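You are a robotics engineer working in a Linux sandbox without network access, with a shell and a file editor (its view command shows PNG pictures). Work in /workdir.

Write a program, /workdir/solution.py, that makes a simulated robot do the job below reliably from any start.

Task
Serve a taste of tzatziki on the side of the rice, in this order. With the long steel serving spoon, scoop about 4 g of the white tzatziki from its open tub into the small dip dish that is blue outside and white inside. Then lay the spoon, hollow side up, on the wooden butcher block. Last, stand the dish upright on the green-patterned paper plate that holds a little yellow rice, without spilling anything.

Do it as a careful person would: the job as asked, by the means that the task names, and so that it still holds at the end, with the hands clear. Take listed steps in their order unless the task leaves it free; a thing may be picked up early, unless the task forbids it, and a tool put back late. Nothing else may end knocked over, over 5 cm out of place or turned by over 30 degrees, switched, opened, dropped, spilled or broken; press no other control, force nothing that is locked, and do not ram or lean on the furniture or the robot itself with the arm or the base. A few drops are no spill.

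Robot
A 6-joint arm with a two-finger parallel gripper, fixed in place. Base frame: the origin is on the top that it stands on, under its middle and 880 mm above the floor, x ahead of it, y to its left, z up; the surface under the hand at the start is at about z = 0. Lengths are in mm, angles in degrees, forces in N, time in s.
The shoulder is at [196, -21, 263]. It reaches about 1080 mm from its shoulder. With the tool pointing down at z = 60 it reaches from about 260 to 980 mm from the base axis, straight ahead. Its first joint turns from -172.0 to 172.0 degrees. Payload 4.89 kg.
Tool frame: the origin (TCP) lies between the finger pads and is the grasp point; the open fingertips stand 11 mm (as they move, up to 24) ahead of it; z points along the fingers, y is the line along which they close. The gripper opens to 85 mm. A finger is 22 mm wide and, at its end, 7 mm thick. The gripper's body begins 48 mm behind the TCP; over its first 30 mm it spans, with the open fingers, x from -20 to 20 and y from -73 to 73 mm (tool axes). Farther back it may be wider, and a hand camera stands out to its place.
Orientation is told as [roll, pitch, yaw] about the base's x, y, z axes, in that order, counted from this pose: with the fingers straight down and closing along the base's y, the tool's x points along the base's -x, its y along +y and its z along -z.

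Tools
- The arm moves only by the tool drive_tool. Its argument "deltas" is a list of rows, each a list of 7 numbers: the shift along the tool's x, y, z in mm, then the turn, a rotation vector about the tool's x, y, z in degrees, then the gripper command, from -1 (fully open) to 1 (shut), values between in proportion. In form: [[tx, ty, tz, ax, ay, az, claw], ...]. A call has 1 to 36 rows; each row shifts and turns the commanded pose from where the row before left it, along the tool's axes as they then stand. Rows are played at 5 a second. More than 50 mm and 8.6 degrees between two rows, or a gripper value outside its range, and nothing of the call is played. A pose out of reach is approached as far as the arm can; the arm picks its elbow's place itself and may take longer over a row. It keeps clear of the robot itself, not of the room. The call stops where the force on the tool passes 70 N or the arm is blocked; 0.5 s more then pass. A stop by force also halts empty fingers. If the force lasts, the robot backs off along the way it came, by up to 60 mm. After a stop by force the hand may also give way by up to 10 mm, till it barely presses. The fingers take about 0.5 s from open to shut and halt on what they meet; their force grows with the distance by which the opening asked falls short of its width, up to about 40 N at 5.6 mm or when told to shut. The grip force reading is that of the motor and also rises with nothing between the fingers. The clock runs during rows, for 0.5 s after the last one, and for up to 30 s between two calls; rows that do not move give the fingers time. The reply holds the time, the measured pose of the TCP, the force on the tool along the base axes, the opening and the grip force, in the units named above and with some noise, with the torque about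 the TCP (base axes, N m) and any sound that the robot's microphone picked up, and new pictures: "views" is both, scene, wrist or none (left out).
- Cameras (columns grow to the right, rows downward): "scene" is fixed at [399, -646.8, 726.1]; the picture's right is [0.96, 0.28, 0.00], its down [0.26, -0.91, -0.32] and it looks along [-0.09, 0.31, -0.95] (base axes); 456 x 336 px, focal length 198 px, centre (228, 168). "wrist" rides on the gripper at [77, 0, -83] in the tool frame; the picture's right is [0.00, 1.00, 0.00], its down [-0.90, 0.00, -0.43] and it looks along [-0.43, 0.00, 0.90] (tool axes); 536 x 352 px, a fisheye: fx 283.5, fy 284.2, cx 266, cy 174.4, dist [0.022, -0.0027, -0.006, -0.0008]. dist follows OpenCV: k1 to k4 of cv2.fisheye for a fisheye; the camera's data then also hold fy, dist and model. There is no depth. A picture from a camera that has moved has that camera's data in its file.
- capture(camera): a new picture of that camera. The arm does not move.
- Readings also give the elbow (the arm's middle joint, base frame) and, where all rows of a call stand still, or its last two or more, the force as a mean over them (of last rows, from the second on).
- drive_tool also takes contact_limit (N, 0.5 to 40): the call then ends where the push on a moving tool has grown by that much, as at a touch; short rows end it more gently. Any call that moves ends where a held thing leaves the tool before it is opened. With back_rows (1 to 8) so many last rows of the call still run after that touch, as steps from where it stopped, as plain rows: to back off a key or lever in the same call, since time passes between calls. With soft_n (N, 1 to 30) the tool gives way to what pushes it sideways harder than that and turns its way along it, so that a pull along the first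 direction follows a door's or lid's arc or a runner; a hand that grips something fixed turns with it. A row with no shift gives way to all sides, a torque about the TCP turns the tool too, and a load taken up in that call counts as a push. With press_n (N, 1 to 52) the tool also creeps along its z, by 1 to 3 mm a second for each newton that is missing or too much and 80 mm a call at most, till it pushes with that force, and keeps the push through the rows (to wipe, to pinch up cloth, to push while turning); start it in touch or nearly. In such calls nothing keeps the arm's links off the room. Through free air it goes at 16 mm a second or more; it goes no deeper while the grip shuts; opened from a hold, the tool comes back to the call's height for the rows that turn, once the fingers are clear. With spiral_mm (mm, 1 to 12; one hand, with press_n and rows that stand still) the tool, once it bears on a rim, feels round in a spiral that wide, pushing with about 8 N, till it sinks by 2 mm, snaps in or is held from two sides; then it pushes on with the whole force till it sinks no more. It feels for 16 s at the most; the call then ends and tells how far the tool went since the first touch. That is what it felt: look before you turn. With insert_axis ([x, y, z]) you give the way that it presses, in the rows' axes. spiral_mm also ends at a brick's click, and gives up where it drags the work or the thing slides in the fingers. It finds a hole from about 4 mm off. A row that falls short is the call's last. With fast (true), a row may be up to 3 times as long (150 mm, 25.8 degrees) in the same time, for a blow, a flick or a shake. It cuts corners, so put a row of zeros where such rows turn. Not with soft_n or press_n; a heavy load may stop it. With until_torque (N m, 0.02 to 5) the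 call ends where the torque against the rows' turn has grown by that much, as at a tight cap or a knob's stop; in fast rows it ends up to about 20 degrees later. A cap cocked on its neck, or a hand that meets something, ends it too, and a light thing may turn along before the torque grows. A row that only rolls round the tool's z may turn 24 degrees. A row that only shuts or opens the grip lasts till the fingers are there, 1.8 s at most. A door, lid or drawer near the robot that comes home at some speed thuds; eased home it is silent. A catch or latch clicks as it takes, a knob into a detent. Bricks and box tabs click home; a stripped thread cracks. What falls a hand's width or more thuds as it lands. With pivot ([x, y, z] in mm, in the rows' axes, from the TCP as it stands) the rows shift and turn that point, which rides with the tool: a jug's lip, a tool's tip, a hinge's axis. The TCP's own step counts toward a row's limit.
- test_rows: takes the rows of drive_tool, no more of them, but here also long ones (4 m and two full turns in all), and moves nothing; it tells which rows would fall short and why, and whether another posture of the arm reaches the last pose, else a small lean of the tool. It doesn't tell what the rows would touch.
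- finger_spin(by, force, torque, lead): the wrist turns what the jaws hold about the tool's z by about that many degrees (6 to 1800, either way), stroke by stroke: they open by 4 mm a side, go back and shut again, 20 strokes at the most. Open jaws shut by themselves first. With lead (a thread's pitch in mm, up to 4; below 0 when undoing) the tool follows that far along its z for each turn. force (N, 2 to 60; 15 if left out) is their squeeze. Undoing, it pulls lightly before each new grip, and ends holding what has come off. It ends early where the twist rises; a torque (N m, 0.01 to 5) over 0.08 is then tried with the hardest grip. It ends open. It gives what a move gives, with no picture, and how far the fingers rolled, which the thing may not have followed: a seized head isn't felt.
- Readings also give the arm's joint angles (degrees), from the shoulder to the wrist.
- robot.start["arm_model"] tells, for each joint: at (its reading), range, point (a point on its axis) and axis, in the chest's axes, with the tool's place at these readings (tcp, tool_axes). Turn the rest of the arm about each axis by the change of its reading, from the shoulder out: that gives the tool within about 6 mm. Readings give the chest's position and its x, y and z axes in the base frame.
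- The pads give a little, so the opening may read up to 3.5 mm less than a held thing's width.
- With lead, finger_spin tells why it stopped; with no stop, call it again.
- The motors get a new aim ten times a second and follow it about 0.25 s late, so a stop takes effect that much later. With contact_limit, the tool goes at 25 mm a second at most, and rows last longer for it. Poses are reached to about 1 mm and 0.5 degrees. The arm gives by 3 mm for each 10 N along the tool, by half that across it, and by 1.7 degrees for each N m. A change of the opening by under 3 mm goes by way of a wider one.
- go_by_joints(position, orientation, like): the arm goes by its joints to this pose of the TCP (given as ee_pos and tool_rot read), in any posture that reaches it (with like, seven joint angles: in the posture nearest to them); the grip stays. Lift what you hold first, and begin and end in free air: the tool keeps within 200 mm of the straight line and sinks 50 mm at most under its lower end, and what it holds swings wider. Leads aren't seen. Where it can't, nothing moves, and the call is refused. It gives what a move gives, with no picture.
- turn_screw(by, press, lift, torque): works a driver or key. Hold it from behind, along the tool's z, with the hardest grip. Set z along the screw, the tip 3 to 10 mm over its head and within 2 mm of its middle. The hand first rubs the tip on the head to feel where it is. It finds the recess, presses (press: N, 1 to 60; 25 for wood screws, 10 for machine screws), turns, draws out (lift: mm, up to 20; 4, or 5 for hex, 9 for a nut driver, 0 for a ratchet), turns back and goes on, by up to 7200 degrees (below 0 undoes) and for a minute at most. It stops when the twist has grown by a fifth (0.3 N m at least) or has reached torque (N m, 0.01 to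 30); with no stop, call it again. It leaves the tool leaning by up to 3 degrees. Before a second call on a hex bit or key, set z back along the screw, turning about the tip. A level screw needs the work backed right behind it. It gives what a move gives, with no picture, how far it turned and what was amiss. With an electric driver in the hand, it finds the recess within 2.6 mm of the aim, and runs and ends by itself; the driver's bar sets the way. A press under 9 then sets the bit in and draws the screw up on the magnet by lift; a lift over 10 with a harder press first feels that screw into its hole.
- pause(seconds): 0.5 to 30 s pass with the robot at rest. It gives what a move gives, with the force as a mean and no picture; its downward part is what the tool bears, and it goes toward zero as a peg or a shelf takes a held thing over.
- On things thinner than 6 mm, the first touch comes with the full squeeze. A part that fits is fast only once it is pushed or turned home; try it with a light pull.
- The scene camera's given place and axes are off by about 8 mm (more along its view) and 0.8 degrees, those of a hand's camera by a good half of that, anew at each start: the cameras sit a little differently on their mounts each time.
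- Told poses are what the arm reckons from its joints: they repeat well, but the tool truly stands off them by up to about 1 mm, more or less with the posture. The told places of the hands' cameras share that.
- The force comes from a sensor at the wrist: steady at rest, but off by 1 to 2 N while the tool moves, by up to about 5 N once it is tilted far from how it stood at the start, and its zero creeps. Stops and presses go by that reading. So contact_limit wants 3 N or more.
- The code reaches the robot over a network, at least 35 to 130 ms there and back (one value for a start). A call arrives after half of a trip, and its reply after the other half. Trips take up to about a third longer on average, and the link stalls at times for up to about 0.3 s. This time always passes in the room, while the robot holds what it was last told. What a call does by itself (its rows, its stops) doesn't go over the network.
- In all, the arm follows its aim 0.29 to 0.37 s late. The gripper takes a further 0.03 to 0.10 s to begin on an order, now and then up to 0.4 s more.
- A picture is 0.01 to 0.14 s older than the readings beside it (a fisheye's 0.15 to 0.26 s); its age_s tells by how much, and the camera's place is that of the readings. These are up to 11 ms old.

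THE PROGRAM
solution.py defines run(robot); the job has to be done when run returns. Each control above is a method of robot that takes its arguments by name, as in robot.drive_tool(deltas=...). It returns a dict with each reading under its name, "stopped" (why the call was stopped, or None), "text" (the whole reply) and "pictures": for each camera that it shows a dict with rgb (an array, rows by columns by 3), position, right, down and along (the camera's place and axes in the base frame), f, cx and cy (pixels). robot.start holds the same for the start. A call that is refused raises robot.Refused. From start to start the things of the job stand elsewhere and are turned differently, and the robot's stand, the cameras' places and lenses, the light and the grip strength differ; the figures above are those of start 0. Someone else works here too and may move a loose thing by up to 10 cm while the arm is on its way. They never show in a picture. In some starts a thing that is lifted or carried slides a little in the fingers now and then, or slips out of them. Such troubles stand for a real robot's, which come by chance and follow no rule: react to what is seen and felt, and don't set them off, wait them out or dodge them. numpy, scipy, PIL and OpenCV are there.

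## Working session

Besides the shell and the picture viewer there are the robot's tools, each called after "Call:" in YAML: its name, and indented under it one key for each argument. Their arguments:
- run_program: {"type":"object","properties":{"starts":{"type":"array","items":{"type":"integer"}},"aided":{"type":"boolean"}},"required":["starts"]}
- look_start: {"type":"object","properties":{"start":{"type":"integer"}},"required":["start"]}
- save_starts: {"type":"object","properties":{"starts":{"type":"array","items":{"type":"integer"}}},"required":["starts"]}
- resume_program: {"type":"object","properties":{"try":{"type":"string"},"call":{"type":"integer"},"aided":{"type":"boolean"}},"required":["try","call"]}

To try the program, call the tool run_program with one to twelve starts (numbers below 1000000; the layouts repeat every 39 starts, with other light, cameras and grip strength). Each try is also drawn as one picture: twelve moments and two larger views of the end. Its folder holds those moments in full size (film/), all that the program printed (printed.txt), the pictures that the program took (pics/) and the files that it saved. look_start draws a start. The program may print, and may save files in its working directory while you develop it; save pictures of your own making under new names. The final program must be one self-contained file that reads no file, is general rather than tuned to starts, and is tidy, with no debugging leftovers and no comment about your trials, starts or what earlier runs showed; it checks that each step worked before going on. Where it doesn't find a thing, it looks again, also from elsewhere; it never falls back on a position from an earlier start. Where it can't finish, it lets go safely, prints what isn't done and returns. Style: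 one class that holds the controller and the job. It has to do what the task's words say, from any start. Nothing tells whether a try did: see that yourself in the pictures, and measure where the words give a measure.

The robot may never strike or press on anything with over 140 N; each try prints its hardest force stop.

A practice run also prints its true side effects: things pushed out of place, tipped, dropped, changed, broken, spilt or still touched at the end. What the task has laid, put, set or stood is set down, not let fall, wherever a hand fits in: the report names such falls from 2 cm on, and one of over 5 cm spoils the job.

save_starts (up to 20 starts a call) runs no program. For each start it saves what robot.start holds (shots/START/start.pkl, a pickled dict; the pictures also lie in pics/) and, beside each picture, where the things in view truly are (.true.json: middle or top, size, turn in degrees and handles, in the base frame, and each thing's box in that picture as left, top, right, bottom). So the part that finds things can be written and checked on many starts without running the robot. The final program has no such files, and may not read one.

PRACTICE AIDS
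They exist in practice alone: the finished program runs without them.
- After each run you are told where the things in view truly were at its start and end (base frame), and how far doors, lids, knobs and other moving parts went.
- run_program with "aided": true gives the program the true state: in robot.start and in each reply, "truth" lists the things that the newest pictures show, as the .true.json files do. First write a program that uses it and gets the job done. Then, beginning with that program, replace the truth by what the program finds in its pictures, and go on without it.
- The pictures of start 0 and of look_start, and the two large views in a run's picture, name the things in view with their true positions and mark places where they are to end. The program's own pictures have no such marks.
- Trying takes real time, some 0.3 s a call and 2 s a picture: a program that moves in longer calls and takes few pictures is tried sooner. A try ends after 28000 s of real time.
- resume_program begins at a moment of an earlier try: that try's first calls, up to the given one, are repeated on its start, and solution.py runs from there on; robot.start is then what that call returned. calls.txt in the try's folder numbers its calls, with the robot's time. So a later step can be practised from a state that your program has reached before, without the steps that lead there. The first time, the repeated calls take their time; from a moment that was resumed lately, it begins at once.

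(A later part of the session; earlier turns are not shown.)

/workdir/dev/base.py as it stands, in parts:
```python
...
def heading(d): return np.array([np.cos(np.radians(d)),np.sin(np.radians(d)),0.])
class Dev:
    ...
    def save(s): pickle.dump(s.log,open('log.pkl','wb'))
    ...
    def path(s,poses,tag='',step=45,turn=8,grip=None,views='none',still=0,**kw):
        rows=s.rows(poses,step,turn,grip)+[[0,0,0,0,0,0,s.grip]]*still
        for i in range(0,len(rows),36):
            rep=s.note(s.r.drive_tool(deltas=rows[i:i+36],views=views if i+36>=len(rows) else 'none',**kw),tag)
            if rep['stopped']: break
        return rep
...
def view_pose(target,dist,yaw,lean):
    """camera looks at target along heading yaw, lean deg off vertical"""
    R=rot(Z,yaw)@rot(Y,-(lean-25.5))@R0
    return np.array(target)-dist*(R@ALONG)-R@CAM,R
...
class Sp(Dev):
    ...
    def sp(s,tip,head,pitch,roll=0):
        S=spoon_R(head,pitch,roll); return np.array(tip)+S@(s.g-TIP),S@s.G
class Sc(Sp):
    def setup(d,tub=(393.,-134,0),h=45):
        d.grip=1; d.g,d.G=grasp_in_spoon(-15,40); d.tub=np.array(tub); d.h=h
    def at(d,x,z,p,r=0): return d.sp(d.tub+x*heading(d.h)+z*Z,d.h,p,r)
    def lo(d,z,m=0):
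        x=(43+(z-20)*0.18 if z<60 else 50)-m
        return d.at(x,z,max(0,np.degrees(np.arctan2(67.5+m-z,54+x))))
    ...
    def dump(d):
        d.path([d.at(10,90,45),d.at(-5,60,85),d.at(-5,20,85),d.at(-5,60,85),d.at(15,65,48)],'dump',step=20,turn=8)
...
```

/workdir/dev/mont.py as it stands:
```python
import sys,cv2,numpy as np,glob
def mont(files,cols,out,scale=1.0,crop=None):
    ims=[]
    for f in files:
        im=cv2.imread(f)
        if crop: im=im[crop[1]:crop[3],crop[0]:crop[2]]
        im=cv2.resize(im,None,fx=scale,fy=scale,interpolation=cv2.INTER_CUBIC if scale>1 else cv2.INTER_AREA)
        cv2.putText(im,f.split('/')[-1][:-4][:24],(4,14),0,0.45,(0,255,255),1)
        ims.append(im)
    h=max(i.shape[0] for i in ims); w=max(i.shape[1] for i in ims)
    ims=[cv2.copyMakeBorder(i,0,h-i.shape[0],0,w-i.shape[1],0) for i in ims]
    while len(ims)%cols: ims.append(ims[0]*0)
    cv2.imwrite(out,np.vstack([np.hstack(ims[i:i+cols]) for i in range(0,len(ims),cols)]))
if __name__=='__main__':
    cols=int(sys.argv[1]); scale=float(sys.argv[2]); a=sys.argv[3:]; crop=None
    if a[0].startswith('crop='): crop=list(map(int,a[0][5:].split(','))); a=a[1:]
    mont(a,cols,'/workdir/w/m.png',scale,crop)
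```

Call:
resume_program:
  try: "004_start2"
  call: 5

```text
start 2: the program ran to its end; ended at 117 s after 32 calls; force stops 0; side effects: serving spoon tipped; serving spoon is still touched; picture: runs/014_start2/film.png
truly, at the start (base frame, mm): serving spoon middle [582.0, 220.0, 11.0], turned 82.0 degrees; tzatziki tub middle [393.0, -134.0, 34.0], turned 83.0 degrees; dip dish middle [224.0, -381.0, 15.0], turned 30.0 degrees; butcher block middle [801.0, -222.0, 30.0], turned 180.0 degrees; paper plate middle [770.0, -345.0, 73.0], turned 180.0 degrees; pepper shaker middle [335.0, -340.0, 44.0], turned -150.0 degrees; paper bowl middle [564.0, -429.0, 81.0], turned -180.0 degrees; salt shaker middle [325.0, -425.0, 44.0], turned 180.0 degrees; tzatziki tub lid middle [365.0, 0.0, 5.0], turned 180.0 degrees
truly, at the end (base frame, mm): serving spoon middle [338.0, -187.0, 163.0], turned 46.0 degrees; tzatziki tub middle [402.0, -121.0, 34.0], turned 89.0 degrees; dip dish middle [224.0, -381.0, 15.0], turned 30.0 degrees; butcher block middle [801.0, -222.0, 30.0], turned 180.0 degrees; paper plate middle [770.0, -345.0, 73.0], turned 180.0 degrees; pepper shaker middle [335.0, -340.0, 44.0], turned -150.0 degrees; tzatziki tub lid middle [365.0, 0.0, 5.0], turned 180.0 degrees; plastic fork middle [190.0, -60.0, 6.0], turned -96.0 degrees; salt shaker middle [325.0, -425.0, 44.0], turned 180.0 degrees; paper bowl middle [564.0, -429.0, 81.0], turned -180.0 degrees
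# 20.2 [0.0, 0.6, 0.1] 11.7 
#deep 25.4 [0.3, 3.0, 0.6] 11.7 
#fast stroke 39.1 [0.1, 2.6, 0.5] 11.7 
#fast exit 50.3 [0.6, 2.9, 0.3] 11.7 
#one go 60.2 [0.2, 3.1, 0.2] 11.7 
#one go slow 71.5 [-0.1, 3.0, 0.1] 11.7 
# 81.0 [-4.3, -1.5, 11.4] 11.7 
#press 85.1 [0.0, 2.8, 0.2] 11.7 
# 94.9 [0.3, 0.8, -0.4] 11.7 
#press more 99.0 [0.4, 2.9, 0.6] 11.7 
# 108.1 [0.1, 0.9, -0.1] 11.7 
#wall 112.6 [0.2, 3.0, 0.5] 11.7
```

```bash
cd /workdir; python3 dev/mont.py 4 2 crop=180,0,360,150 $(ls $(ls -d runs/*/ | tail -1)pics/*wrist.png | tail -8)
```

```text
(no output)
```

View /workdir/w/m.png

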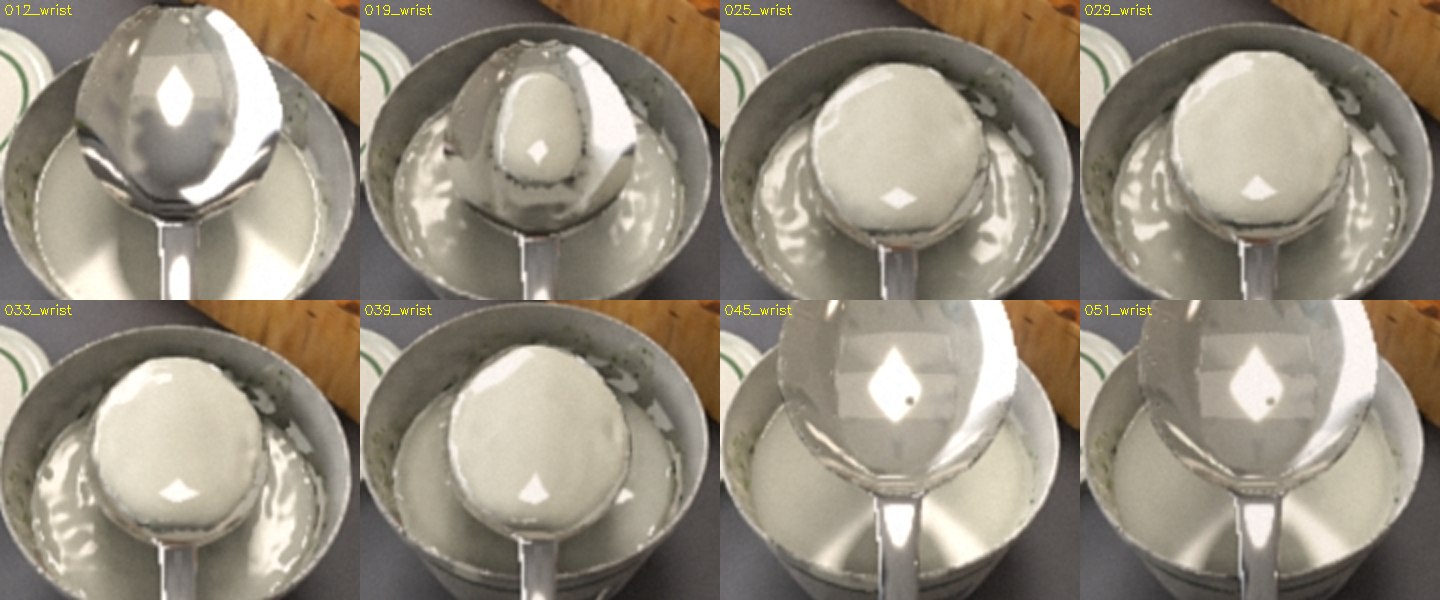

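```bash
cd /workdir/dev
cat ../runs/012_start2/calls.txt | tr '\n' ';'; cat > e3.py <<'E'
def run(robot):
    d=Sc(robot); d.setup(); at,lo=d.at,d.lo
    d.log.append(('cap',robot.capture(camera='wrist')))
    for z in (30,38,46,55,68):
        d.path([lo(z)],'#',step=5,turn=3,views='wrist')
    d.path([at(48,90,0)],'#',step=5,turn=3,views='wrist')
    robot.pause(seconds=10); d.log.append(('cap',robot.capture(camera='wrist')))
    d.save()
E
cat base.py e3.py > ../solution.py
```

```text
1 4.5 s drive_tool;2 6.8 s drive_tool;3 8.3 s drive_tool;4 10.7 s drive_tool;5 15.0 s drive_tool;6 19.7 s drive_tool;7 30.2 s pause;8 31.7 s drive_tool;9 42.3 s pause;10 43.8 s drive_tool;11 54.3 s pause;12 61.6 s drive_tool;13 69.5 s drive_tool;14 72.6 s drive_tool;15 76.7 s drive_tool;16 84.6 s drive_tool;17 86.9 s drive_tool;18 91.0 s drive_tool;19 97.5 s drive_tool;20 101.7 s drive_tool;
```

Call:
resume_program:
  try: "012_start2"
  call: 14

```text
start 2: the program ran to its end; ended at 91 s after 9 calls; force stops 0; side effects: serving spoon is still touched; picture: runs/015_start2/film.png
truly, at the start (base frame, mm): serving spoon middle [582.0, 220.0, 11.0], turned 82.0 degrees; tzatziki tub middle [393.0, -134.0, 34.0], turned 83.0 degrees; dip dish middle [224.0, -381.0, 15.0], turned 30.0 degrees; butcher block middle [801.0, -222.0, 30.0], turned 180.0 degrees; paper plate middle [770.0, -345.0, 73.0], turned 180.0 degrees; pepper shaker middle [335.0, -340.0, 44.0], turned -150.0 degrees; paper bowl middle [564.0, -429.0, 81.0], turned -180.0 degrees; salt shaker middle [325.0, -425.0, 44.0], turned 180.0 degrees; tzatziki tub lid middle [365.0, 0.0, 5.0], turned 180.0 degrees
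truly, at the end (base frame, mm): serving spoon middle [332.0, -194.0, 83.0], turned 45.0 degrees; tzatziki tub middle [394.0, -133.0, 34.0], turned 84.0 degrees; dip dish middle [224.0, -381.0, 15.0], turned 30.0 degrees; butcher block middle [801.0, -222.0, 30.0], turned 180.0 degrees; paper plate middle [770.0, -345.0, 73.0], turned 180.0 degrees; pepper shaker middle [335.0, -340.0, 44.0], turned -150.0 degrees; plastic fork middle [190.0, -60.0, 6.0], turned -96.0 degrees; salt shaker middle [325.0, -425.0, 44.0], turned 180.0 degrees; tzatziki tub lid middle [365.0, 0.0, 5.0], turned 180.0 degrees; paper bowl middle [564.0, -429.0, 81.0], turned -180.0 degrees
# 73.8 [0.0, 2.2, 2.0] 11.7 
# 74.9 [0.1, 1.7, 0.3] 11.7 
# 76.0 [0.5, 1.7, 0.1] 11.7 
# 77.1 [0.0, 2.2, 0.7] 11.7 
# 78.4 [0.2, 3.3, 0.9] 11.7 
# 80.1 [0.5, 2.7, 0.7] 11.7
```

```bash
cd /workdir; python3 dev/mont.py 4 2 crop=180,0,360,150 $(ls $(ls -d runs/*/ | tail -1)pics/*wrist.png | tail -8)
```

```text
(no output)
```

View /workdir/w/m.png

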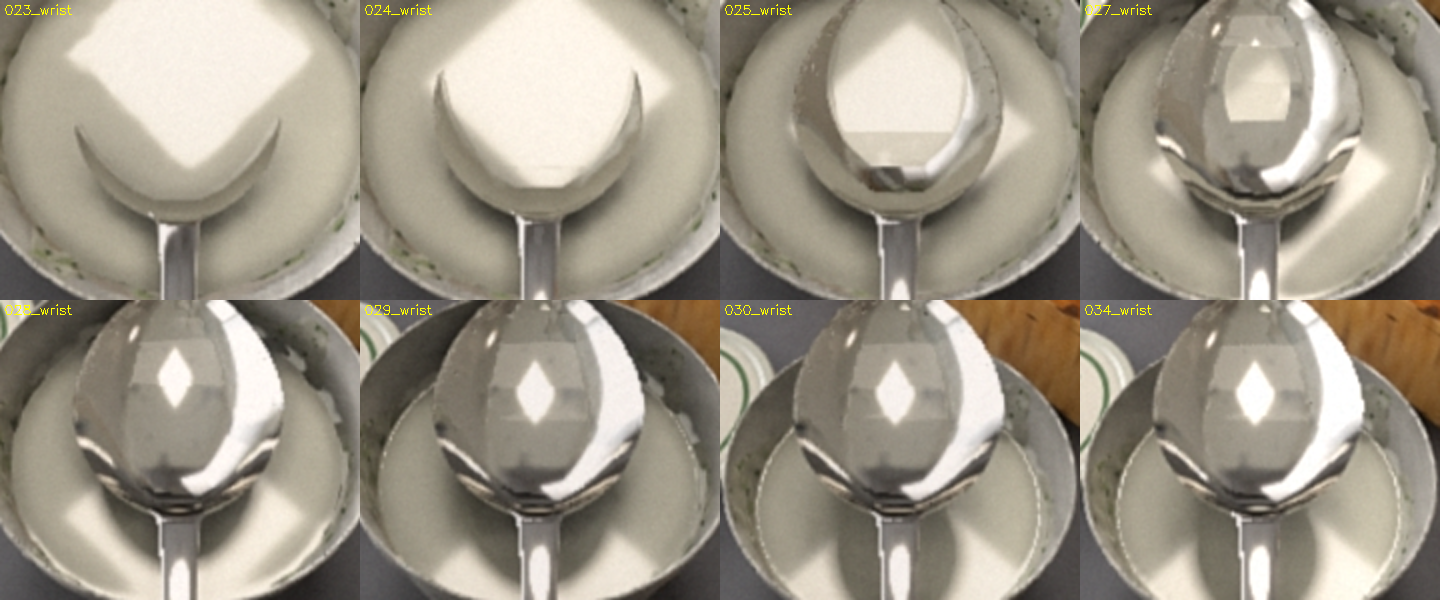

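```bash
cd /workdir; cat dev/base.py; cat dev/e3.py; ls runs
```

```text
import numpy as np, cv2, pickle, time
from scipy.spatial.transform import Rotation as Rot
R0 = np.diag([-1., 1., -1.])
def unit(v):
    v=np.asarray(v,float); return v/np.linalg.norm(v)
def rot(axis, deg): return Rot.from_rotvec(unit(axis)*np.radians(deg)).as_matrix()
def from_rpy(r): return Rot.from_euler('xyz', r, degrees=True).as_matrix() @ R0
def to_rpy(R): return Rot.from_matrix(R @ R0.T).as_euler('xyz', degrees=True)
X,Y,Z=np.eye(3)
def heading(d): return np.array([np.cos(np.radians(d)),np.sin(np.radians(d)),0.])
class Dev:
    def __init__(s, robot):
        s.r=robot; s.last=robot.start; s.grip=-1.; s.log=[]; s.truth={}
        s.note(robot.start,'start')
    def note(s,rep,tag=''):
        s.last=rep
        tr=rep.get('truth')
        if tr:
            for x in (tr['things'] if isinstance(tr,dict) and 'things' in tr else tr): 
                if isinstance(x,dict): s.truth[x['name']]=x
        s.log.append((tag,rep))
        print(tag,'t',rep['t'],rep['ee_pos'],rep['tool_rot'],'F',rep['contact_force'],'T',rep['wrist_torque'],'w',rep['width'],rep['grip_force'],rep['stopped'] or '')
        return rep
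    def save(s): pickle.dump(s.log,open('log.pkl','wb'))
    @property
    def p(s): return np.array(s.last['ee_pos'],float)
    @property
    def R(s): return from_rpy(s.last['tool_rot'])
    def rows(s,poses,step=45,turn=8,grip=None):
        p,R=s.p,s.R; out=[]
        if grip is not None: s.grip=grip
        for q,Q in poses:
            rv=Rot.from_matrix(R.T@Q).as_rotvec()
            n=max(1,int(np.ceil(max(np.linalg.norm(q-p)/step,np.degrees(np.linalg.norm(rv))/turn))))
            d=(q-p)/n; dR=Rot.from_rotvec(rv/n).as_matrix()
            for i in range(n):
                out.append([*map(float,R.T@d),*map(float,np.degrees(rv/n)),float(s.grip)]); R=R@dR
            p=q
        return out
    def path(s,poses,tag='',step=45,turn=8,grip=None,views='none',still=0,**kw):
        rows=s.rows(poses,step,turn,grip)+[[0,0,0,0,0,0,s.grip]]*still
        for i in range(0,len(rows),36):
            rep=s.note(s.r.drive_tool(deltas=rows[i:i+36],views=views if i+36>=len(rows) else 'none',**kw),tag)
            if rep['stopped']: break
        return rep
    def go(s,p,R,tag='',**kw): return s.path([(np.array(p,float),R)],tag,**kw)
    def jgo(s,p,R,tag='',**kw): return s.note(s.r.go_by_joints(position=list(map(float,p)),orientation=list(map(float,to_rpy(R))),**kw),tag)
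    def hand(s,g,n=1,tag='hand',views='none'):
        s.grip=g; return s.note(s.r.drive_tool(deltas=[[0,0,0,0,0,0,g]]*n,views=views),tag)
CAM=np.array([77.,0,-83]); ALONG=unit([-.43,0,.903])
def view_pose(target,dist,yaw,lean):
    """camera looks at target along heading yaw, lean deg off vertical"""
    R=rot(Z,yaw)@rot(Y,-(lean-25.5))@R0
    return np.array(target)-dist*(R@ALONG)-R@CAM,R
TIP=np.array([134.,0,17.5])
def spoon_R(head,pitch,roll=0): return rot(Z,head)@rot(Y,pitch)@rot(X,roll)
def grasp_in_spoon(x,beta,clear=2.0):
    c,s=np.cos(np.radians(beta)),np.sin(np.radians(beta))
    G=np.array([[c,0,s],[0,-1,0],[s,0,-c]],float).T
    G=np.column_stack([[c,0,s],[0,-1,0],[s,0,-c]])
    depth=24*c+11*abs(s); corner=24*s-11*c*np.sign(s)
    return np.array([x-corner,0,clear+depth]),G
class Sp(Dev):
    def pick(s,x=-15,beta=40):
        sp=s.truth['serving spoon']; c=np.array(sp['centre'])*[1,1,0]; S=spoon_R(sp['yaw'],0)
        s.g,s.G=grasp_in_spoon(x,beta)
        p,R=c+S@s.g,S@s.G
        s.path([(s.p*[1,1,0]+250*Z,s.R),(p+120*Z,R),(p+30*Z,R)],'above',grip=0.1,still=2)
        s.go(p,R,'down',step=10,still=2,contact_limit=8)
        s.hand(1,3,views='wrist')
        s.go(p+120*Z,R,'lift',step=20,still=2,views='both')
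    def sp(s,tip,head,pitch,roll=0):
        S=spoon_R(head,pitch,roll); return np.array(tip)+S@(s.g-TIP),S@s.G
class Sc(Sp):
    def setup(d,tub=(393.,-134,0),h=45):
        d.grip=1; d.g,d.G=grasp_in_spoon(-15,40); d.tub=np.array(tub); d.h=h
    def at(d,x,z,p,r=0): return d.sp(d.tub+x*heading(d.h)+z*Z,d.h,p,r)
    def lo(d,z,m=0):
        x=(43+(z-20)*0.18 if z<60 else 50)-m
        return d.at(x,z,max(0,np.degrees(np.arctan2(67.5+m-z,54+x))))
    def out(d,m=0): return [d.lo(z,m) for z in (30,35,40,45,50,55,60,68)]+[d.at(48,90,0)]
    def dump(d):
        d.path([d.at(10,90,45),d.at(-5,60,85),d.at(-5,20,85),d.at(-5,60,85),d.at(15,65,48)],'dump',step=20,turn=8)
    def note(s,rep,tag=''):
        s.last=rep; s.log.append((tag,rep))
        if tag.startswith('#'): print(tag,rep['t'],rep['contact_force'],rep['width'],rep['stopped'] or '')
        return rep
def run(robot):
    d=Sc(robot); d.setup(); at,lo=d.at,d.lo
    d.log.append(('cap',robot.capture(camera='wrist')))
    for z in (30,38,46,55,68):
        d.path([lo(z)],'#',step=5,turn=3,views='wrist')
    d.path([at(48,90,0)],'#',step=5,turn=3,views='wrist')
    robot.pause(seconds=10); d.log.append(('cap',robot.capture(camera='wrist')))
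    d.save()
003_start2
004_start2
005_start2
006_start2
007_start2
008_start2
009_start2
010_start2
011_start2
012_start2
013_start2
014_start2
015_start2
```

```bash
cd /workdir; ls dev; for r in 012 013 014; do echo == $r; ls runs/${r}_start2; cat runs/${r}_start2/printed.txt | head -60; done; cat runs/013_start2/calls.txt | cut -c1-200 | head -20; cat dev/e2.py
```

```text
base.py
cam.py
e1.py
e2.py
e3.py
mont.py
== 012
calls.txt
film
film.png
log.pkl
pics
printed.txt
solution.py
start t 15.0 [326.0, -203.3, 199.2] [0.2, -5.1, -135.0] F [-0.1, -0.6, -0.5] T [0.07, -0.01, 0.0] w 11.7 30.4 
dip t 19.7 [323.9, -201.7, 95.7] [-0.1, 18.0, -134.8] F [0.0, 1.3, 0.2] T [-0.22, 0.03, -0.06] w 11.7 29.8 
dip t 31.7 [322.8, -203.6, 93.6] [-0.2, 21.0, -135.4] F [0.4, 0.9, 1.1] T [-0.17, 0.06, -0.07] w 11.7 30.0 
dip t 43.8 [321.9, -205.3, 91.6] [-0.2, 23.5, -135.0] F [0.6, 1.7, 0.8] T [-0.25, 0.11, -0.07] w 11.7 30.0 
out t 61.6 [317.3, -209.6, 99.8] [0.4, 40.0, -134.6] F [0.8, 3.0, 0.4] T [-0.42, 0.2, -0.21] w 11.7 29.6 
sweep t 69.5 [333.3, -193.4, 135.8] [-0.1, -7.1, -135.1] F [0.1, -0.3, -1.3] T [0.03, 0.03, 0.0] w 11.7 29.8 
sweep t 72.6 [326.5, -199.8, 98.3] [0.0, 15.1, -135.0] F [0.8, 1.9, 2.4] T [-0.13, 0.06, -0.01] w 11.7 30.1 
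out t 76.7 [316.6, -210.8, 98.8] [0.0, 39.6, -135.2] F [0.4, 3.0, 0.4] T [-0.47, 0.19, -0.23] w 11.7 29.6 
upright t 84.6 [369.8, -157.3, 141.7] [-0.1, -20.1, -134.8] F [0.6, -0.6, -0.3] T [0.1, 0.01, -0.01] w 11.7 29.7 
upright t 86.9 [327.7, -200.1, 97.0] [0.1, 15.1, -134.7] F [0.4, 1.0, 0.2] T [-0.17, 0.11, -0.03] w 11.7 29.7 
out t 91.0 [316.0, -209.9, 99.5] [-0.3, 40.1, -135.2] F [0.3, 2.6, 0.8] T [-0.42, 0.17, -0.21] w 11.7 29.6 
roll t 97.5 [326.7, -200.8, 96.8] [0.0, 16.0, -135.2] F [0.0, 0.8, 0.6] T [-0.12, 0.0, -0.04] w 11.7 29.4 
out t 101.7 [316.5, -210.4, 99.1] [0.1, 40.0, -134.9] F [0.3, 2.7, 0.6] T [-0.42, 0.16, -0.21] w 11.7 29.9 
== 013
calls.txt
film
film.png
log.pkl
pics
printed.txt
solution.py
#5 28.3 [0.4, 3.0, 0.2] 11.7 
#1 41.5 [0.7, 2.9, 0.7] 11.7 
#2 55.9 [0.5, 2.7, 0.7] 11.7 
#3 71.5 [0.7, 3.2, 0.2] 11.7 
#5 wait 100.2 [0.4, 2.5, 0.2] 11.7 
#1 fast 112.8 [0.2, 2.7, 0.1] 11.7 
#5 slow 138.5 [0.2, 3.1, 1.0] 11.7 
#8 160.6 [0.2, 2.7, 0.6] 11.7 
== 014
calls.txt
film
film.png
log.pkl
pics
printed.txt
solution.py
# 20.2 [0.0, 0.6, 0.1] 11.7 
#deep 25.4 [0.3, 3.0, 0.6] 11.7 
#fast stroke 39.1 [0.1, 2.6, 0.5] 11.7 
#fast exit 50.3 [0.6, 2.9, 0.3] 11.7 
#one go 60.2 [0.2, 3.1, 0.2] 11.7 
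#one go slow 71.5 [-0.1, 3.0, 0.1] 11.7 
# 81.0 [-4.3, -1.5, 11.4] 11.7 
#press 85.1 [0.0, 2.8, 0.2] 11.7 
# 94.9 [0.3, 0.8, -0.4] 11.7 
#press more 99.0 [0.4, 2.9, 0.6] 11.7 
# 108.1 [0.1, 0.9, -0.1] 11.7 
#wall 112.6 [0.2, 3.0, 0.5] 11.7 
1 4.5 s drive_tool
2 6.8 s drive_tool
3 8.3 s drive_tool
4 10.7 s drive_tool
5 15.0 s drive_tool
6 17.3 s drive_tool
7 24.2 s drive_tool
8 28.3 s drive_tool
9 33.2 s drive_tool
10 35.3 s drive_tool
11 37.4 s drive_tool
12 41.5 s drive_tool
13 46.5 s drive_tool
14 48.5 s drive_tool
15 51.9 s drive_tool
16 55.9 s drive_tool
17 60.9 s drive_tool
18 63.0 s drive_tool
19 67.5 s drive_tool
20 71.5 s drive_tool
def run(robot):
    d=Sp(robot); T=d.truth
    tub=np.array(T['tzatziki tub']['centre'])*[1,1,0]; dish=np.array(T['dip dish']['centre'])*[1,1,0]
    d.pick()
    h=45; a=heading(h)
    def at(x,z,p): return d.sp(tub+x*a+z*Z,h,p)
    d.path([at(0,150,20),at(5,80,45)],'over tub',still=2,views='wrist')
    d.path([at(5,33,45)],'dip',step=5,still=2,views='wrist')
    d.path([at(35,33,35)],'push',step=5,turn=2,still=2,views='wrist')
    d.path([at(40,50,15)],'raise',step=5,turn=3,still=2,views='wrist')
    d.path([at(40,110,0)],'out',step=10,turn=3,still=2,views='both')
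    print(d.last['truth'])
    h2=0; b=heading(h2)
    def ad(x,z,p): return d.sp(dish+x*b+z*Z,h2,p)
    d.path([at(40,150,0),ad(10,150,0),ad(10,60,0)],'over dish',step=25,turn=4,still=2,views='wrist')
    for p in (25,45,65,85):
        d.path([ad(5,25 if p>30 else 40,p)],'tip%d'%p,step=10,turn=4,still=10,views='wrist')
    d.path([ad(5,25,85)],'wait',still=30,views='wrist')
    d.path([ad(5,60,60),ad(5,120,20)],'up',still=2,views='both')
    print(d.last['truth']); print(d.last['text'])
    d.save()
```

```bash
cd /workdir; for r in 012 013 014; do echo == $r; sed -n '/^def run/,$p' runs/${r}_start2/solution.py; done
```

```text
== 012
def run(robot):
    d=Sp(robot); d.grip=1; d.g,d.G=grasp_in_spoon(-15,40)
    tub=np.array([393.,-134,0]); dish=np.array([224.,-381,0])
    h=45; a=heading(h)
    def at(x,z,p,r=0): return d.sp(tub+x*a+z*Z,h,p,r)
    def lo(z):
        x=43+(z-20)*0.18 if z<60 else 50
        return at(x,z,max(0,np.degrees(np.arctan2(67.5-z,54+x))))
    out=[lo(z) for z in (30,35,40,45,50,55,60,68)]+[at(48,90,0)]
    d.path([at(20,60,35),at(35,30,30),lo(28)],'dip',step=6,turn=3,still=2,views='wrist')
    robot.pause(seconds=10)
    d.path([lo(33)],'dip',step=3,turn=2,still=2); robot.pause(seconds=10)
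    d.path([lo(38)],'dip',step=3,turn=2,still=2,views='wrist'); robot.pause(seconds=10)
    d.path(out[2:],'out',step=2,turn=1,still=2,views='wrist')
    d.path([at(20,60,45),at(5,15,48)]+[at(35,15,45),at(5,15,48)]*4+[at(35,15,36),lo(22)],'sweep',step=10,turn=4)
    d.path(out,'out',step=5,turn=3,still=2,views='wrist')
    d.path([at(10,90,45),at(-25,70,85),at(-22,6,85),at(28,6,80),at(34,8,45),lo(22)],'upright',step=10,turn=5)
    d.path(out,'out',step=5,turn=3,still=2,views='wrist')
    d.path([at(20,70,40,0),at(25,25,38,40),at(36,22,33,20),lo(24)],'roll',step=8,turn=5)
    d.path(out,'out',step=5,turn=3,still=2,views='wrist')
    d.save()
== 013
def run(robot):
    d=Sc(robot); d.setup(); at,lo=d.at,d.lo
    def sweeps(n,step=10,wait=0,tag=''):
        d.path([at(20,60,45),at(5,15,48)],step=10,turn=4)
        d.path([at(35,15,45),at(5,15,48)]*(n-1)+[at(35,15,36),lo(22)],step=step,turn=4*max(1,min(2,step/10)))
        if wait: robot.pause(seconds=wait)
        d.path(d.out(),'#'+tag,step=5,turn=3,still=2,views='wrist'); d.dump()
    sweeps(5,tag='5'); sweeps(1,tag='1'); sweeps(2,tag='2'); sweeps(3,tag='3'); sweeps(5,wait=10,tag='5 wait'); sweeps(1,step=30,tag='1 fast'); sweeps(5,step=4,tag='5 slow'); sweeps(8,tag='8')
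    d.save()
== 014
def run(robot):
    d=Sc(robot); d.setup(); at,lo=d.at,d.lo
    def fin(tag,**k):
        d.path(d.out(1),'#'+tag,**{**dict(step=5,turn=3,still=2,views='wrist'),**k}); d.dump()
    def enter(): d.path([at(20,60,45),at(0,15,50)],step=10,turn=4)
    enter(); d.path([at(30,12,42),lo(10,1)],'#',step=6,turn=3,still=3); d.path([lo(z,1) for z in (15,20,25)],step=5,turn=3); fin('deep')
    enter(); d.path([at(30,15,48)],step=45); d.path([at(35,15,36),lo(24,1)],step=8,turn=4); fin('fast stroke')
    enter(); d.path([at(35,15,36),lo(24,1)],step=8,turn=4); d.path([lo(40,2),lo(55,2),at(48,90,0)],'#fast exit',step=30,turn=8,still=2,views='wrist'); d.dump()
    enter(); d.path([at(35,15,36),lo(24,2),lo(40,2),lo(55,2),at(48,90,0)],'#one go',step=20,turn=8,still=2,views='wrist'); d.dump()
    enter(); d.path([at(35,15,36),lo(24,2),lo(40,2),lo(55,2),at(48,90,0)],'#one go slow',step=6,turn=3,still=2,views='wrist'); d.dump()
    enter(); d.path([at(35,15,36),lo(22,1),at(42,20,25)],'#',step=8,turn=4,still=3); fin('press')
    enter(); d.path([at(35,15,36),lo(22,1),at(42,18,25)],'#',step=8,turn=4,still=3); fin('press more')
    enter(); d.path([at(35,15,36),at(46,20,30)],'#',step=8,turn=4,still=3); fin('wall')
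    d.save()
```

```bash
cd /workdir; cat > dev/e3.py <<'E'
def run(robot):
    d=Sc(robot); d.setup(); at,lo=d.at,d.lo
    def fin(tag,poses,v):
        rep=d.path(poses,'#'+tag,step=v/5,turn=min(8.5,max(2,v/8)),still=2,views='wrist')
        for x in rep.get('truth') or []:
            if x['name']=='tzatziki tub': d.tub=np.array(x['centre'])*[1,1,0]; print('   tub',x['centre'])
            if x['name']=='serving spoon': print('   spoon',x['centre'],x['size'],rep['ee_pos'])
        d.dump()
    for v in (30,50,75,100):
        d.path([at(20,60,45),at(5,15,48)],step=10,turn=4)
        fin('stroke v%d'%v,[at(33,15,36),lo(22,3),lo(40,3),lo(55,3),at(46,90,0)],v)
    for v in (25,50,100):
        d.path([at(30,70,35),lo(18,3)],step=8,turn=4,still=3)
        fin('dip lo v%d'%v,[lo(40,3),lo(55,3),at(46,90,0)],v)
    for v in (25,50,100):
        d.path([at(30,70,35),lo(18,3)],step=8,turn=4,still=3)
        fin('dip vert v%d'%v,[at(40,70,29),at(46,90,0)],v)
    for v in (50,100):
        d.path([at(20,70,45),at(25,6,42)],step=8,turn=4,still=3)
        fin('deep vert v%d'%v,[at(25,65,42),at(46,90,0)],v)
    d.save()
E
cat dev/base.py dev/e3.py > solution.py
```

```text
(no output)
```

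Call:
resume_program:
  try: "004_start2"
  call: 5
  aided: true

```text
start 2: the program ran to its end; ended at 152 s after 36 calls; force stops 0; side effects: serving spoon tipped; serving spoon is still touched; picture: runs/016_start2/film.png
truly, at the start (base frame, mm): serving spoon middle [582.0, 220.0, 11.0], turned 82.0 degrees; tzatziki tub middle [393.0, -134.0, 34.0], turned 83.0 degrees; dip dish middle [224.0, -381.0, 15.0], turned 30.0 degrees; butcher block middle [801.0, -222.0, 30.0], turned 180.0 degrees; paper plate middle [770.0, -345.0, 73.0], turned 180.0 degrees; pepper shaker middle [335.0, -340.0, 44.0], turned -150.0 degrees; paper bowl middle [564.0, -429.0, 81.0], turned -180.0 degrees; salt shaker middle [325.0, -425.0, 44.0], turned 180.0 degrees; tzatziki tub lid middle [365.0, 0.0, 5.0], turned 180.0 degrees
truly, at the end (base frame, mm): serving spoon middle [331.0, -194.0, 159.0], turned 46.0 degrees; tzatziki tub middle [387.0, -138.0, 34.0], turned 87.0 degrees; dip dish middle [224.0, -381.0, 15.0], turned 30.0 degrees; butcher block middle [801.0, -222.0, 30.0], turned 180.0 degrees; paper plate middle [770.0, -345.0, 73.0], turned 180.0 degrees; pepper shaker middle [335.0, -340.0, 44.0], turned -150.0 degrees; plastic fork middle [190.0, -60.0, 6.0], turned -96.0 degrees; tzatziki tub lid middle [365.0, 0.0, 5.0], turned 180.0 degrees; salt shaker middle [325.0, -425.0, 44.0], turned 180.0 degrees; paper bowl middle [564.0, -429.0, 81.0], turned -180.0 degrees
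#stroke v30 21.6 [0.3, 2.9, 0.8] 11.7 
   spoon [331.0, -197.0, 83.0] [268.0, 57.0, 21.0] [315.5, -212.3, 99.8]
   tub [393.0, -134.0, 34.0]
#stroke v50 31.9 [0.1, 3.0, 0.2] 11.7 
   spoon [331.0, -197.0, 83.0] [268.0, 57.0, 21.0] [315.4, -212.4, 100.3]
   tub [393.0, -134.0, 34.0]
#stroke v75 42.0 [0.2, 3.2, 0.1] 11.7 
   spoon [330.0, -196.0, 82.0] [268.0, 57.0, 21.0] [315.1, -212.3, 100.6]
   tub [392.0, -134.0, 34.0]
#stroke v100 52.1 [0.3, 2.8, 0.3] 11.7 
   spoon [329.0, -196.0, 81.0] [268.0, 57.0, 21.0] [314.1, -212.1, 99.8]
   tub [390.0, -136.0, 34.0]
#dip lo v25 63.8 [0.5, 2.8, 0.4] 11.7 
   spoon [327.0, -198.0, 81.0] [268.0, 57.0, 21.0] [311.3, -213.8, 99.4]
   tub [388.0, -138.0, 34.0]
#dip lo v50 74.9 [0.7, 3.0, 0.4] 11.7 
   spoon [326.0, -200.0, 81.0] [268.0, 57.0, 21.0] [310.4, -216.2, 99.3]
   tub [388.0, -138.0, 34.0]
#dip lo v100 86.0 [0.2, 2.5, 0.7] 11.7 
   spoon [326.0, -200.0, 81.0] [268.0, 57.0, 21.0] [310.6, -215.7, 99.4]
   tub [387.0, -138.0, 34.0]
#dip vert v25 100.5 [0.5, 2.9, 0.6] 11.7 
   spoon [324.0, -199.0, 82.0] [268.0, 57.0, 21.0] [308.7, -215.4, 100.2]
   tub [387.0, -138.0, 34.0]
#dip vert v50 112.6 [0.1, 3.0, 0.8] 11.7 
   spoon [325.0, -200.0, 81.0] [268.0, 57.0, 21.0] [308.9, -216.0, 99.7]
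   tub [387.0, -138.0, 34.0]
#dip vert v100 123.9 [0.2, 3.2, 0.3] 11.7 
   spoon [325.0, -200.0, 81.0] [268.0, 57.0, 21.0] [308.7, -215.9, 99.9]
   tub [387.0, -138.0, 34.0]
#deep vert v50 136.2 [0.7, 3.2, 1.2] 11.7 
   spoon [325.0, -199.0, 82.0] [268.0, 57.0, 21.0] [309.1, -215.5, 98.8]
   tub [387.0, -138.0, 34.0]
#deep vert v100 147.1 [0.4, 3.0, 0.9] 11.7 
   spoon [326.0, -199.0, 82.0] [268.0, 57.0, 21.0] [309.5, -215.4, 99.4]
   tub [387.0, -138.0, 34.0]
```

```bash
cd /workdir; ls runs/016_start2/pics | tr '\n' ' '; python dev/mont.py 6 1.6 crop=185,0,355,150 $(ls runs/016_start2/pics/*wrist.png | tail -12)
```

```text
006_wrist.json 006_wrist.png 009_wrist.json 009_wrist.png 014_wrist.json 014_wrist.png 018_wrist.json 018_wrist.png 023_wrist.json 023_wrist.png 027_wrist.json 027_wrist.png 032_wrist.json 032_wrist.png 036_wrist.json 036_wrist.png 041_wrist.json 041_wrist.png 046_wrist.json 046_wrist.png 050_wrist.json 050_wrist.png 055_wrist.json 055_wrist.png 059_wrist.json 059_wrist.png 
```

View /workdir/w/m.png

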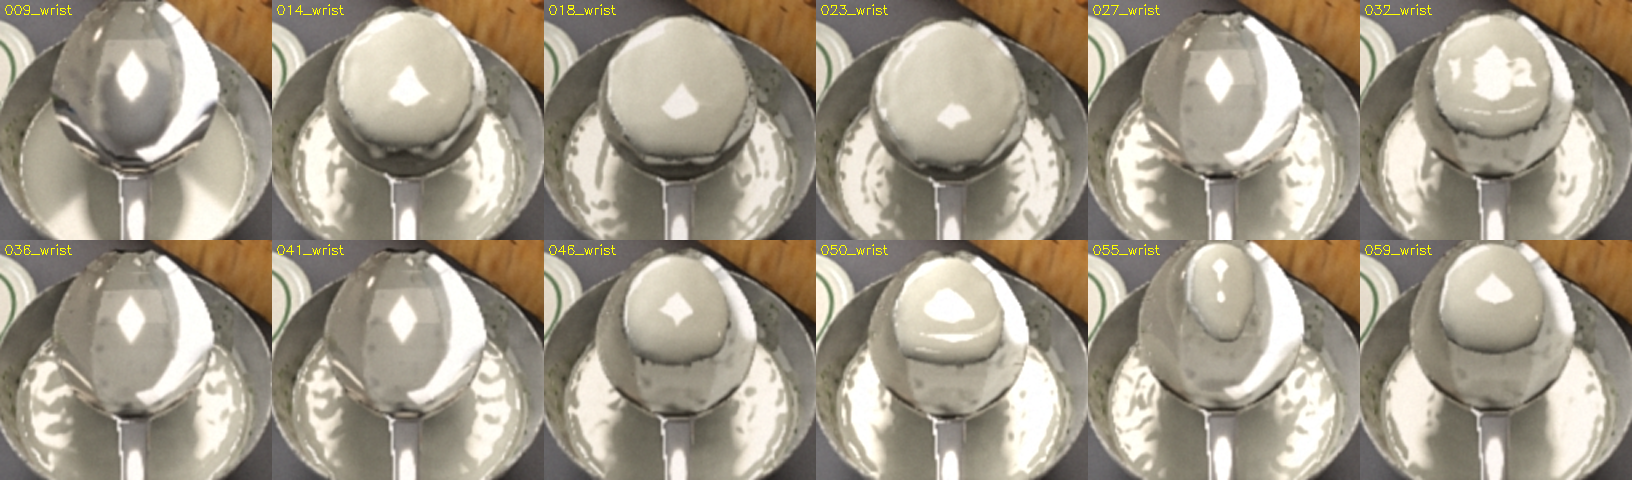

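```bash
cd /workdir; cat > dev/e3.py <<'E'
def run(robot):
    d=Sc(robot); d.setup(); at,lo=d.at,d.lo
    d.path([at(20,60,45),at(5,15,48)],step=10,turn=4)
    d.path([at(33,15,36),lo(22,3),lo(40,3),lo(55,3),at(46,90,0)],'#',step=10,turn=6.25,still=2,views='wrist')
    robot.pause(seconds=10); robot.capture(camera='wrist')
    for p in (8,16,24):
        d.path([at(20,90,p)],'#p%d'%p,step=10,turn=6,still=2,views='wrist')
        robot.pause(seconds=5); robot.capture(camera='wrist')
    d.dump()
    d.path([at(20,60,45),at(5,15,48)],step=10,turn=4)
    d.path([at(33,15,36),lo(22,3),lo(40,3),lo(55,3),at(46,90,0)],'#',step=10,turn=6.25,still=2,views='wrist')
    dish=np.array([224.,-381,0])
    def ad(x,z,p): return d.sp(dish+x*heading(90)+z*Z,90,p)
    d.path([at(46,150,0),ad(5,150,0),ad(5,50,0)],'#over',step=20,turn=4,still=2,views='wrist')
    for p in (15,30,45,60):
        d.path([ad(5,40 if p<40 else 30,p)],'#p%d'%p,step=10,turn=6,still=5,views='wrist')
    robot.pause(seconds=5)
    d.path([ad(5,80,45),ad(-40,100,20)],'#up',still=2,views='wrist')
    p,R=view_pose(dish+[0,40,0],200,-90,0)
    d.save()
E
cat dev/base.py dev/e3.py > solution.py
```

```text
(no output)
```

Call:
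resume_program:
  try: "004_start2"
  call: 5

```text
start 2: the program ran to its end; ended at 88 s after 23 calls; force stops 0; side effects: serving spoon is still touched; picture: runs/017_start2/film.png
truly, at the start (base frame, mm): serving spoon middle [582.0, 220.0, 11.0], turned 82.0 degrees; tzatziki tub middle [393.0, -134.0, 34.0], turned 83.0 degrees; dip dish middle [224.0, -381.0, 15.0], turned 30.0 degrees; butcher block middle [801.0, -222.0, 30.0], turned 180.0 degrees; paper plate middle [770.0, -345.0, 73.0], turned 180.0 degrees; pepper shaker middle [335.0, -340.0, 44.0], turned -150.0 degrees; paper bowl middle [564.0, -429.0, 81.0], turned -180.0 degrees; salt shaker middle [325.0, -425.0, 44.0], turned 180.0 degrees; tzatziki tub lid middle [365.0, 0.0, 5.0], turned 180.0 degrees
truly, at the end (base frame, mm): serving spoon middle [224.0, -550.0, 138.0], turned 90.0 degrees; tzatziki tub middle [392.0, -135.0, 34.0], turned 83.0 degrees; dip dish middle [224.0, -381.0, 15.0], turned 30.0 degrees; butcher block middle [801.0, -222.0, 30.0], turned 180.0 degrees; paper plate middle [770.0, -345.0, 73.0], turned 180.0 degrees; salt shaker middle [325.0, -425.0, 44.0], turned 180.0 degrees; pepper shaker middle [335.0, -340.0, 44.0], turned -150.0 degrees; olive oil bottle middle [-100.0, -430.0, 144.0], turned -170.0 degrees; lid middle [-100.0, -430.0, 282.0], turned -170.0 degrees; paper bowl middle [564.0, -429.0, 81.0], turned -180.0 degrees
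# 20.6 [0.4, 2.4, 0.6] 11.7 
#p8 33.1 [0.6, 2.1, 0.5] 11.7 
#p16 40.4 [0.5, 1.4, -0.3] 11.7 
#p24 47.7 [-0.2, 0.9, -0.7] 11.7 
# 63.1 [0.6, 2.6, 0.2] 11.7 
#over 69.2 [1.2, 3.6, 0.2] 11.7 
#p15 71.7 [1.3, 2.3, -0.2] 11.7 
#p30 74.4 [0.4, 0.7, -1.2] 11.7 
#p45 76.9 [-0.1, -0.6, -0.8] 11.7 
#p60 79.6 [-0.6, -2.0, 0.0] 11.7 
#up 87.5 [0.8, 2.1, -0.9] 11.7
```

```bash
cd /workdir; python dev/mont.py 6 1.3 crop=165,0,375,190 $(ls runs/017_start2/pics/*wrist.png | tail -n +2)
```

```text
(no output)
```

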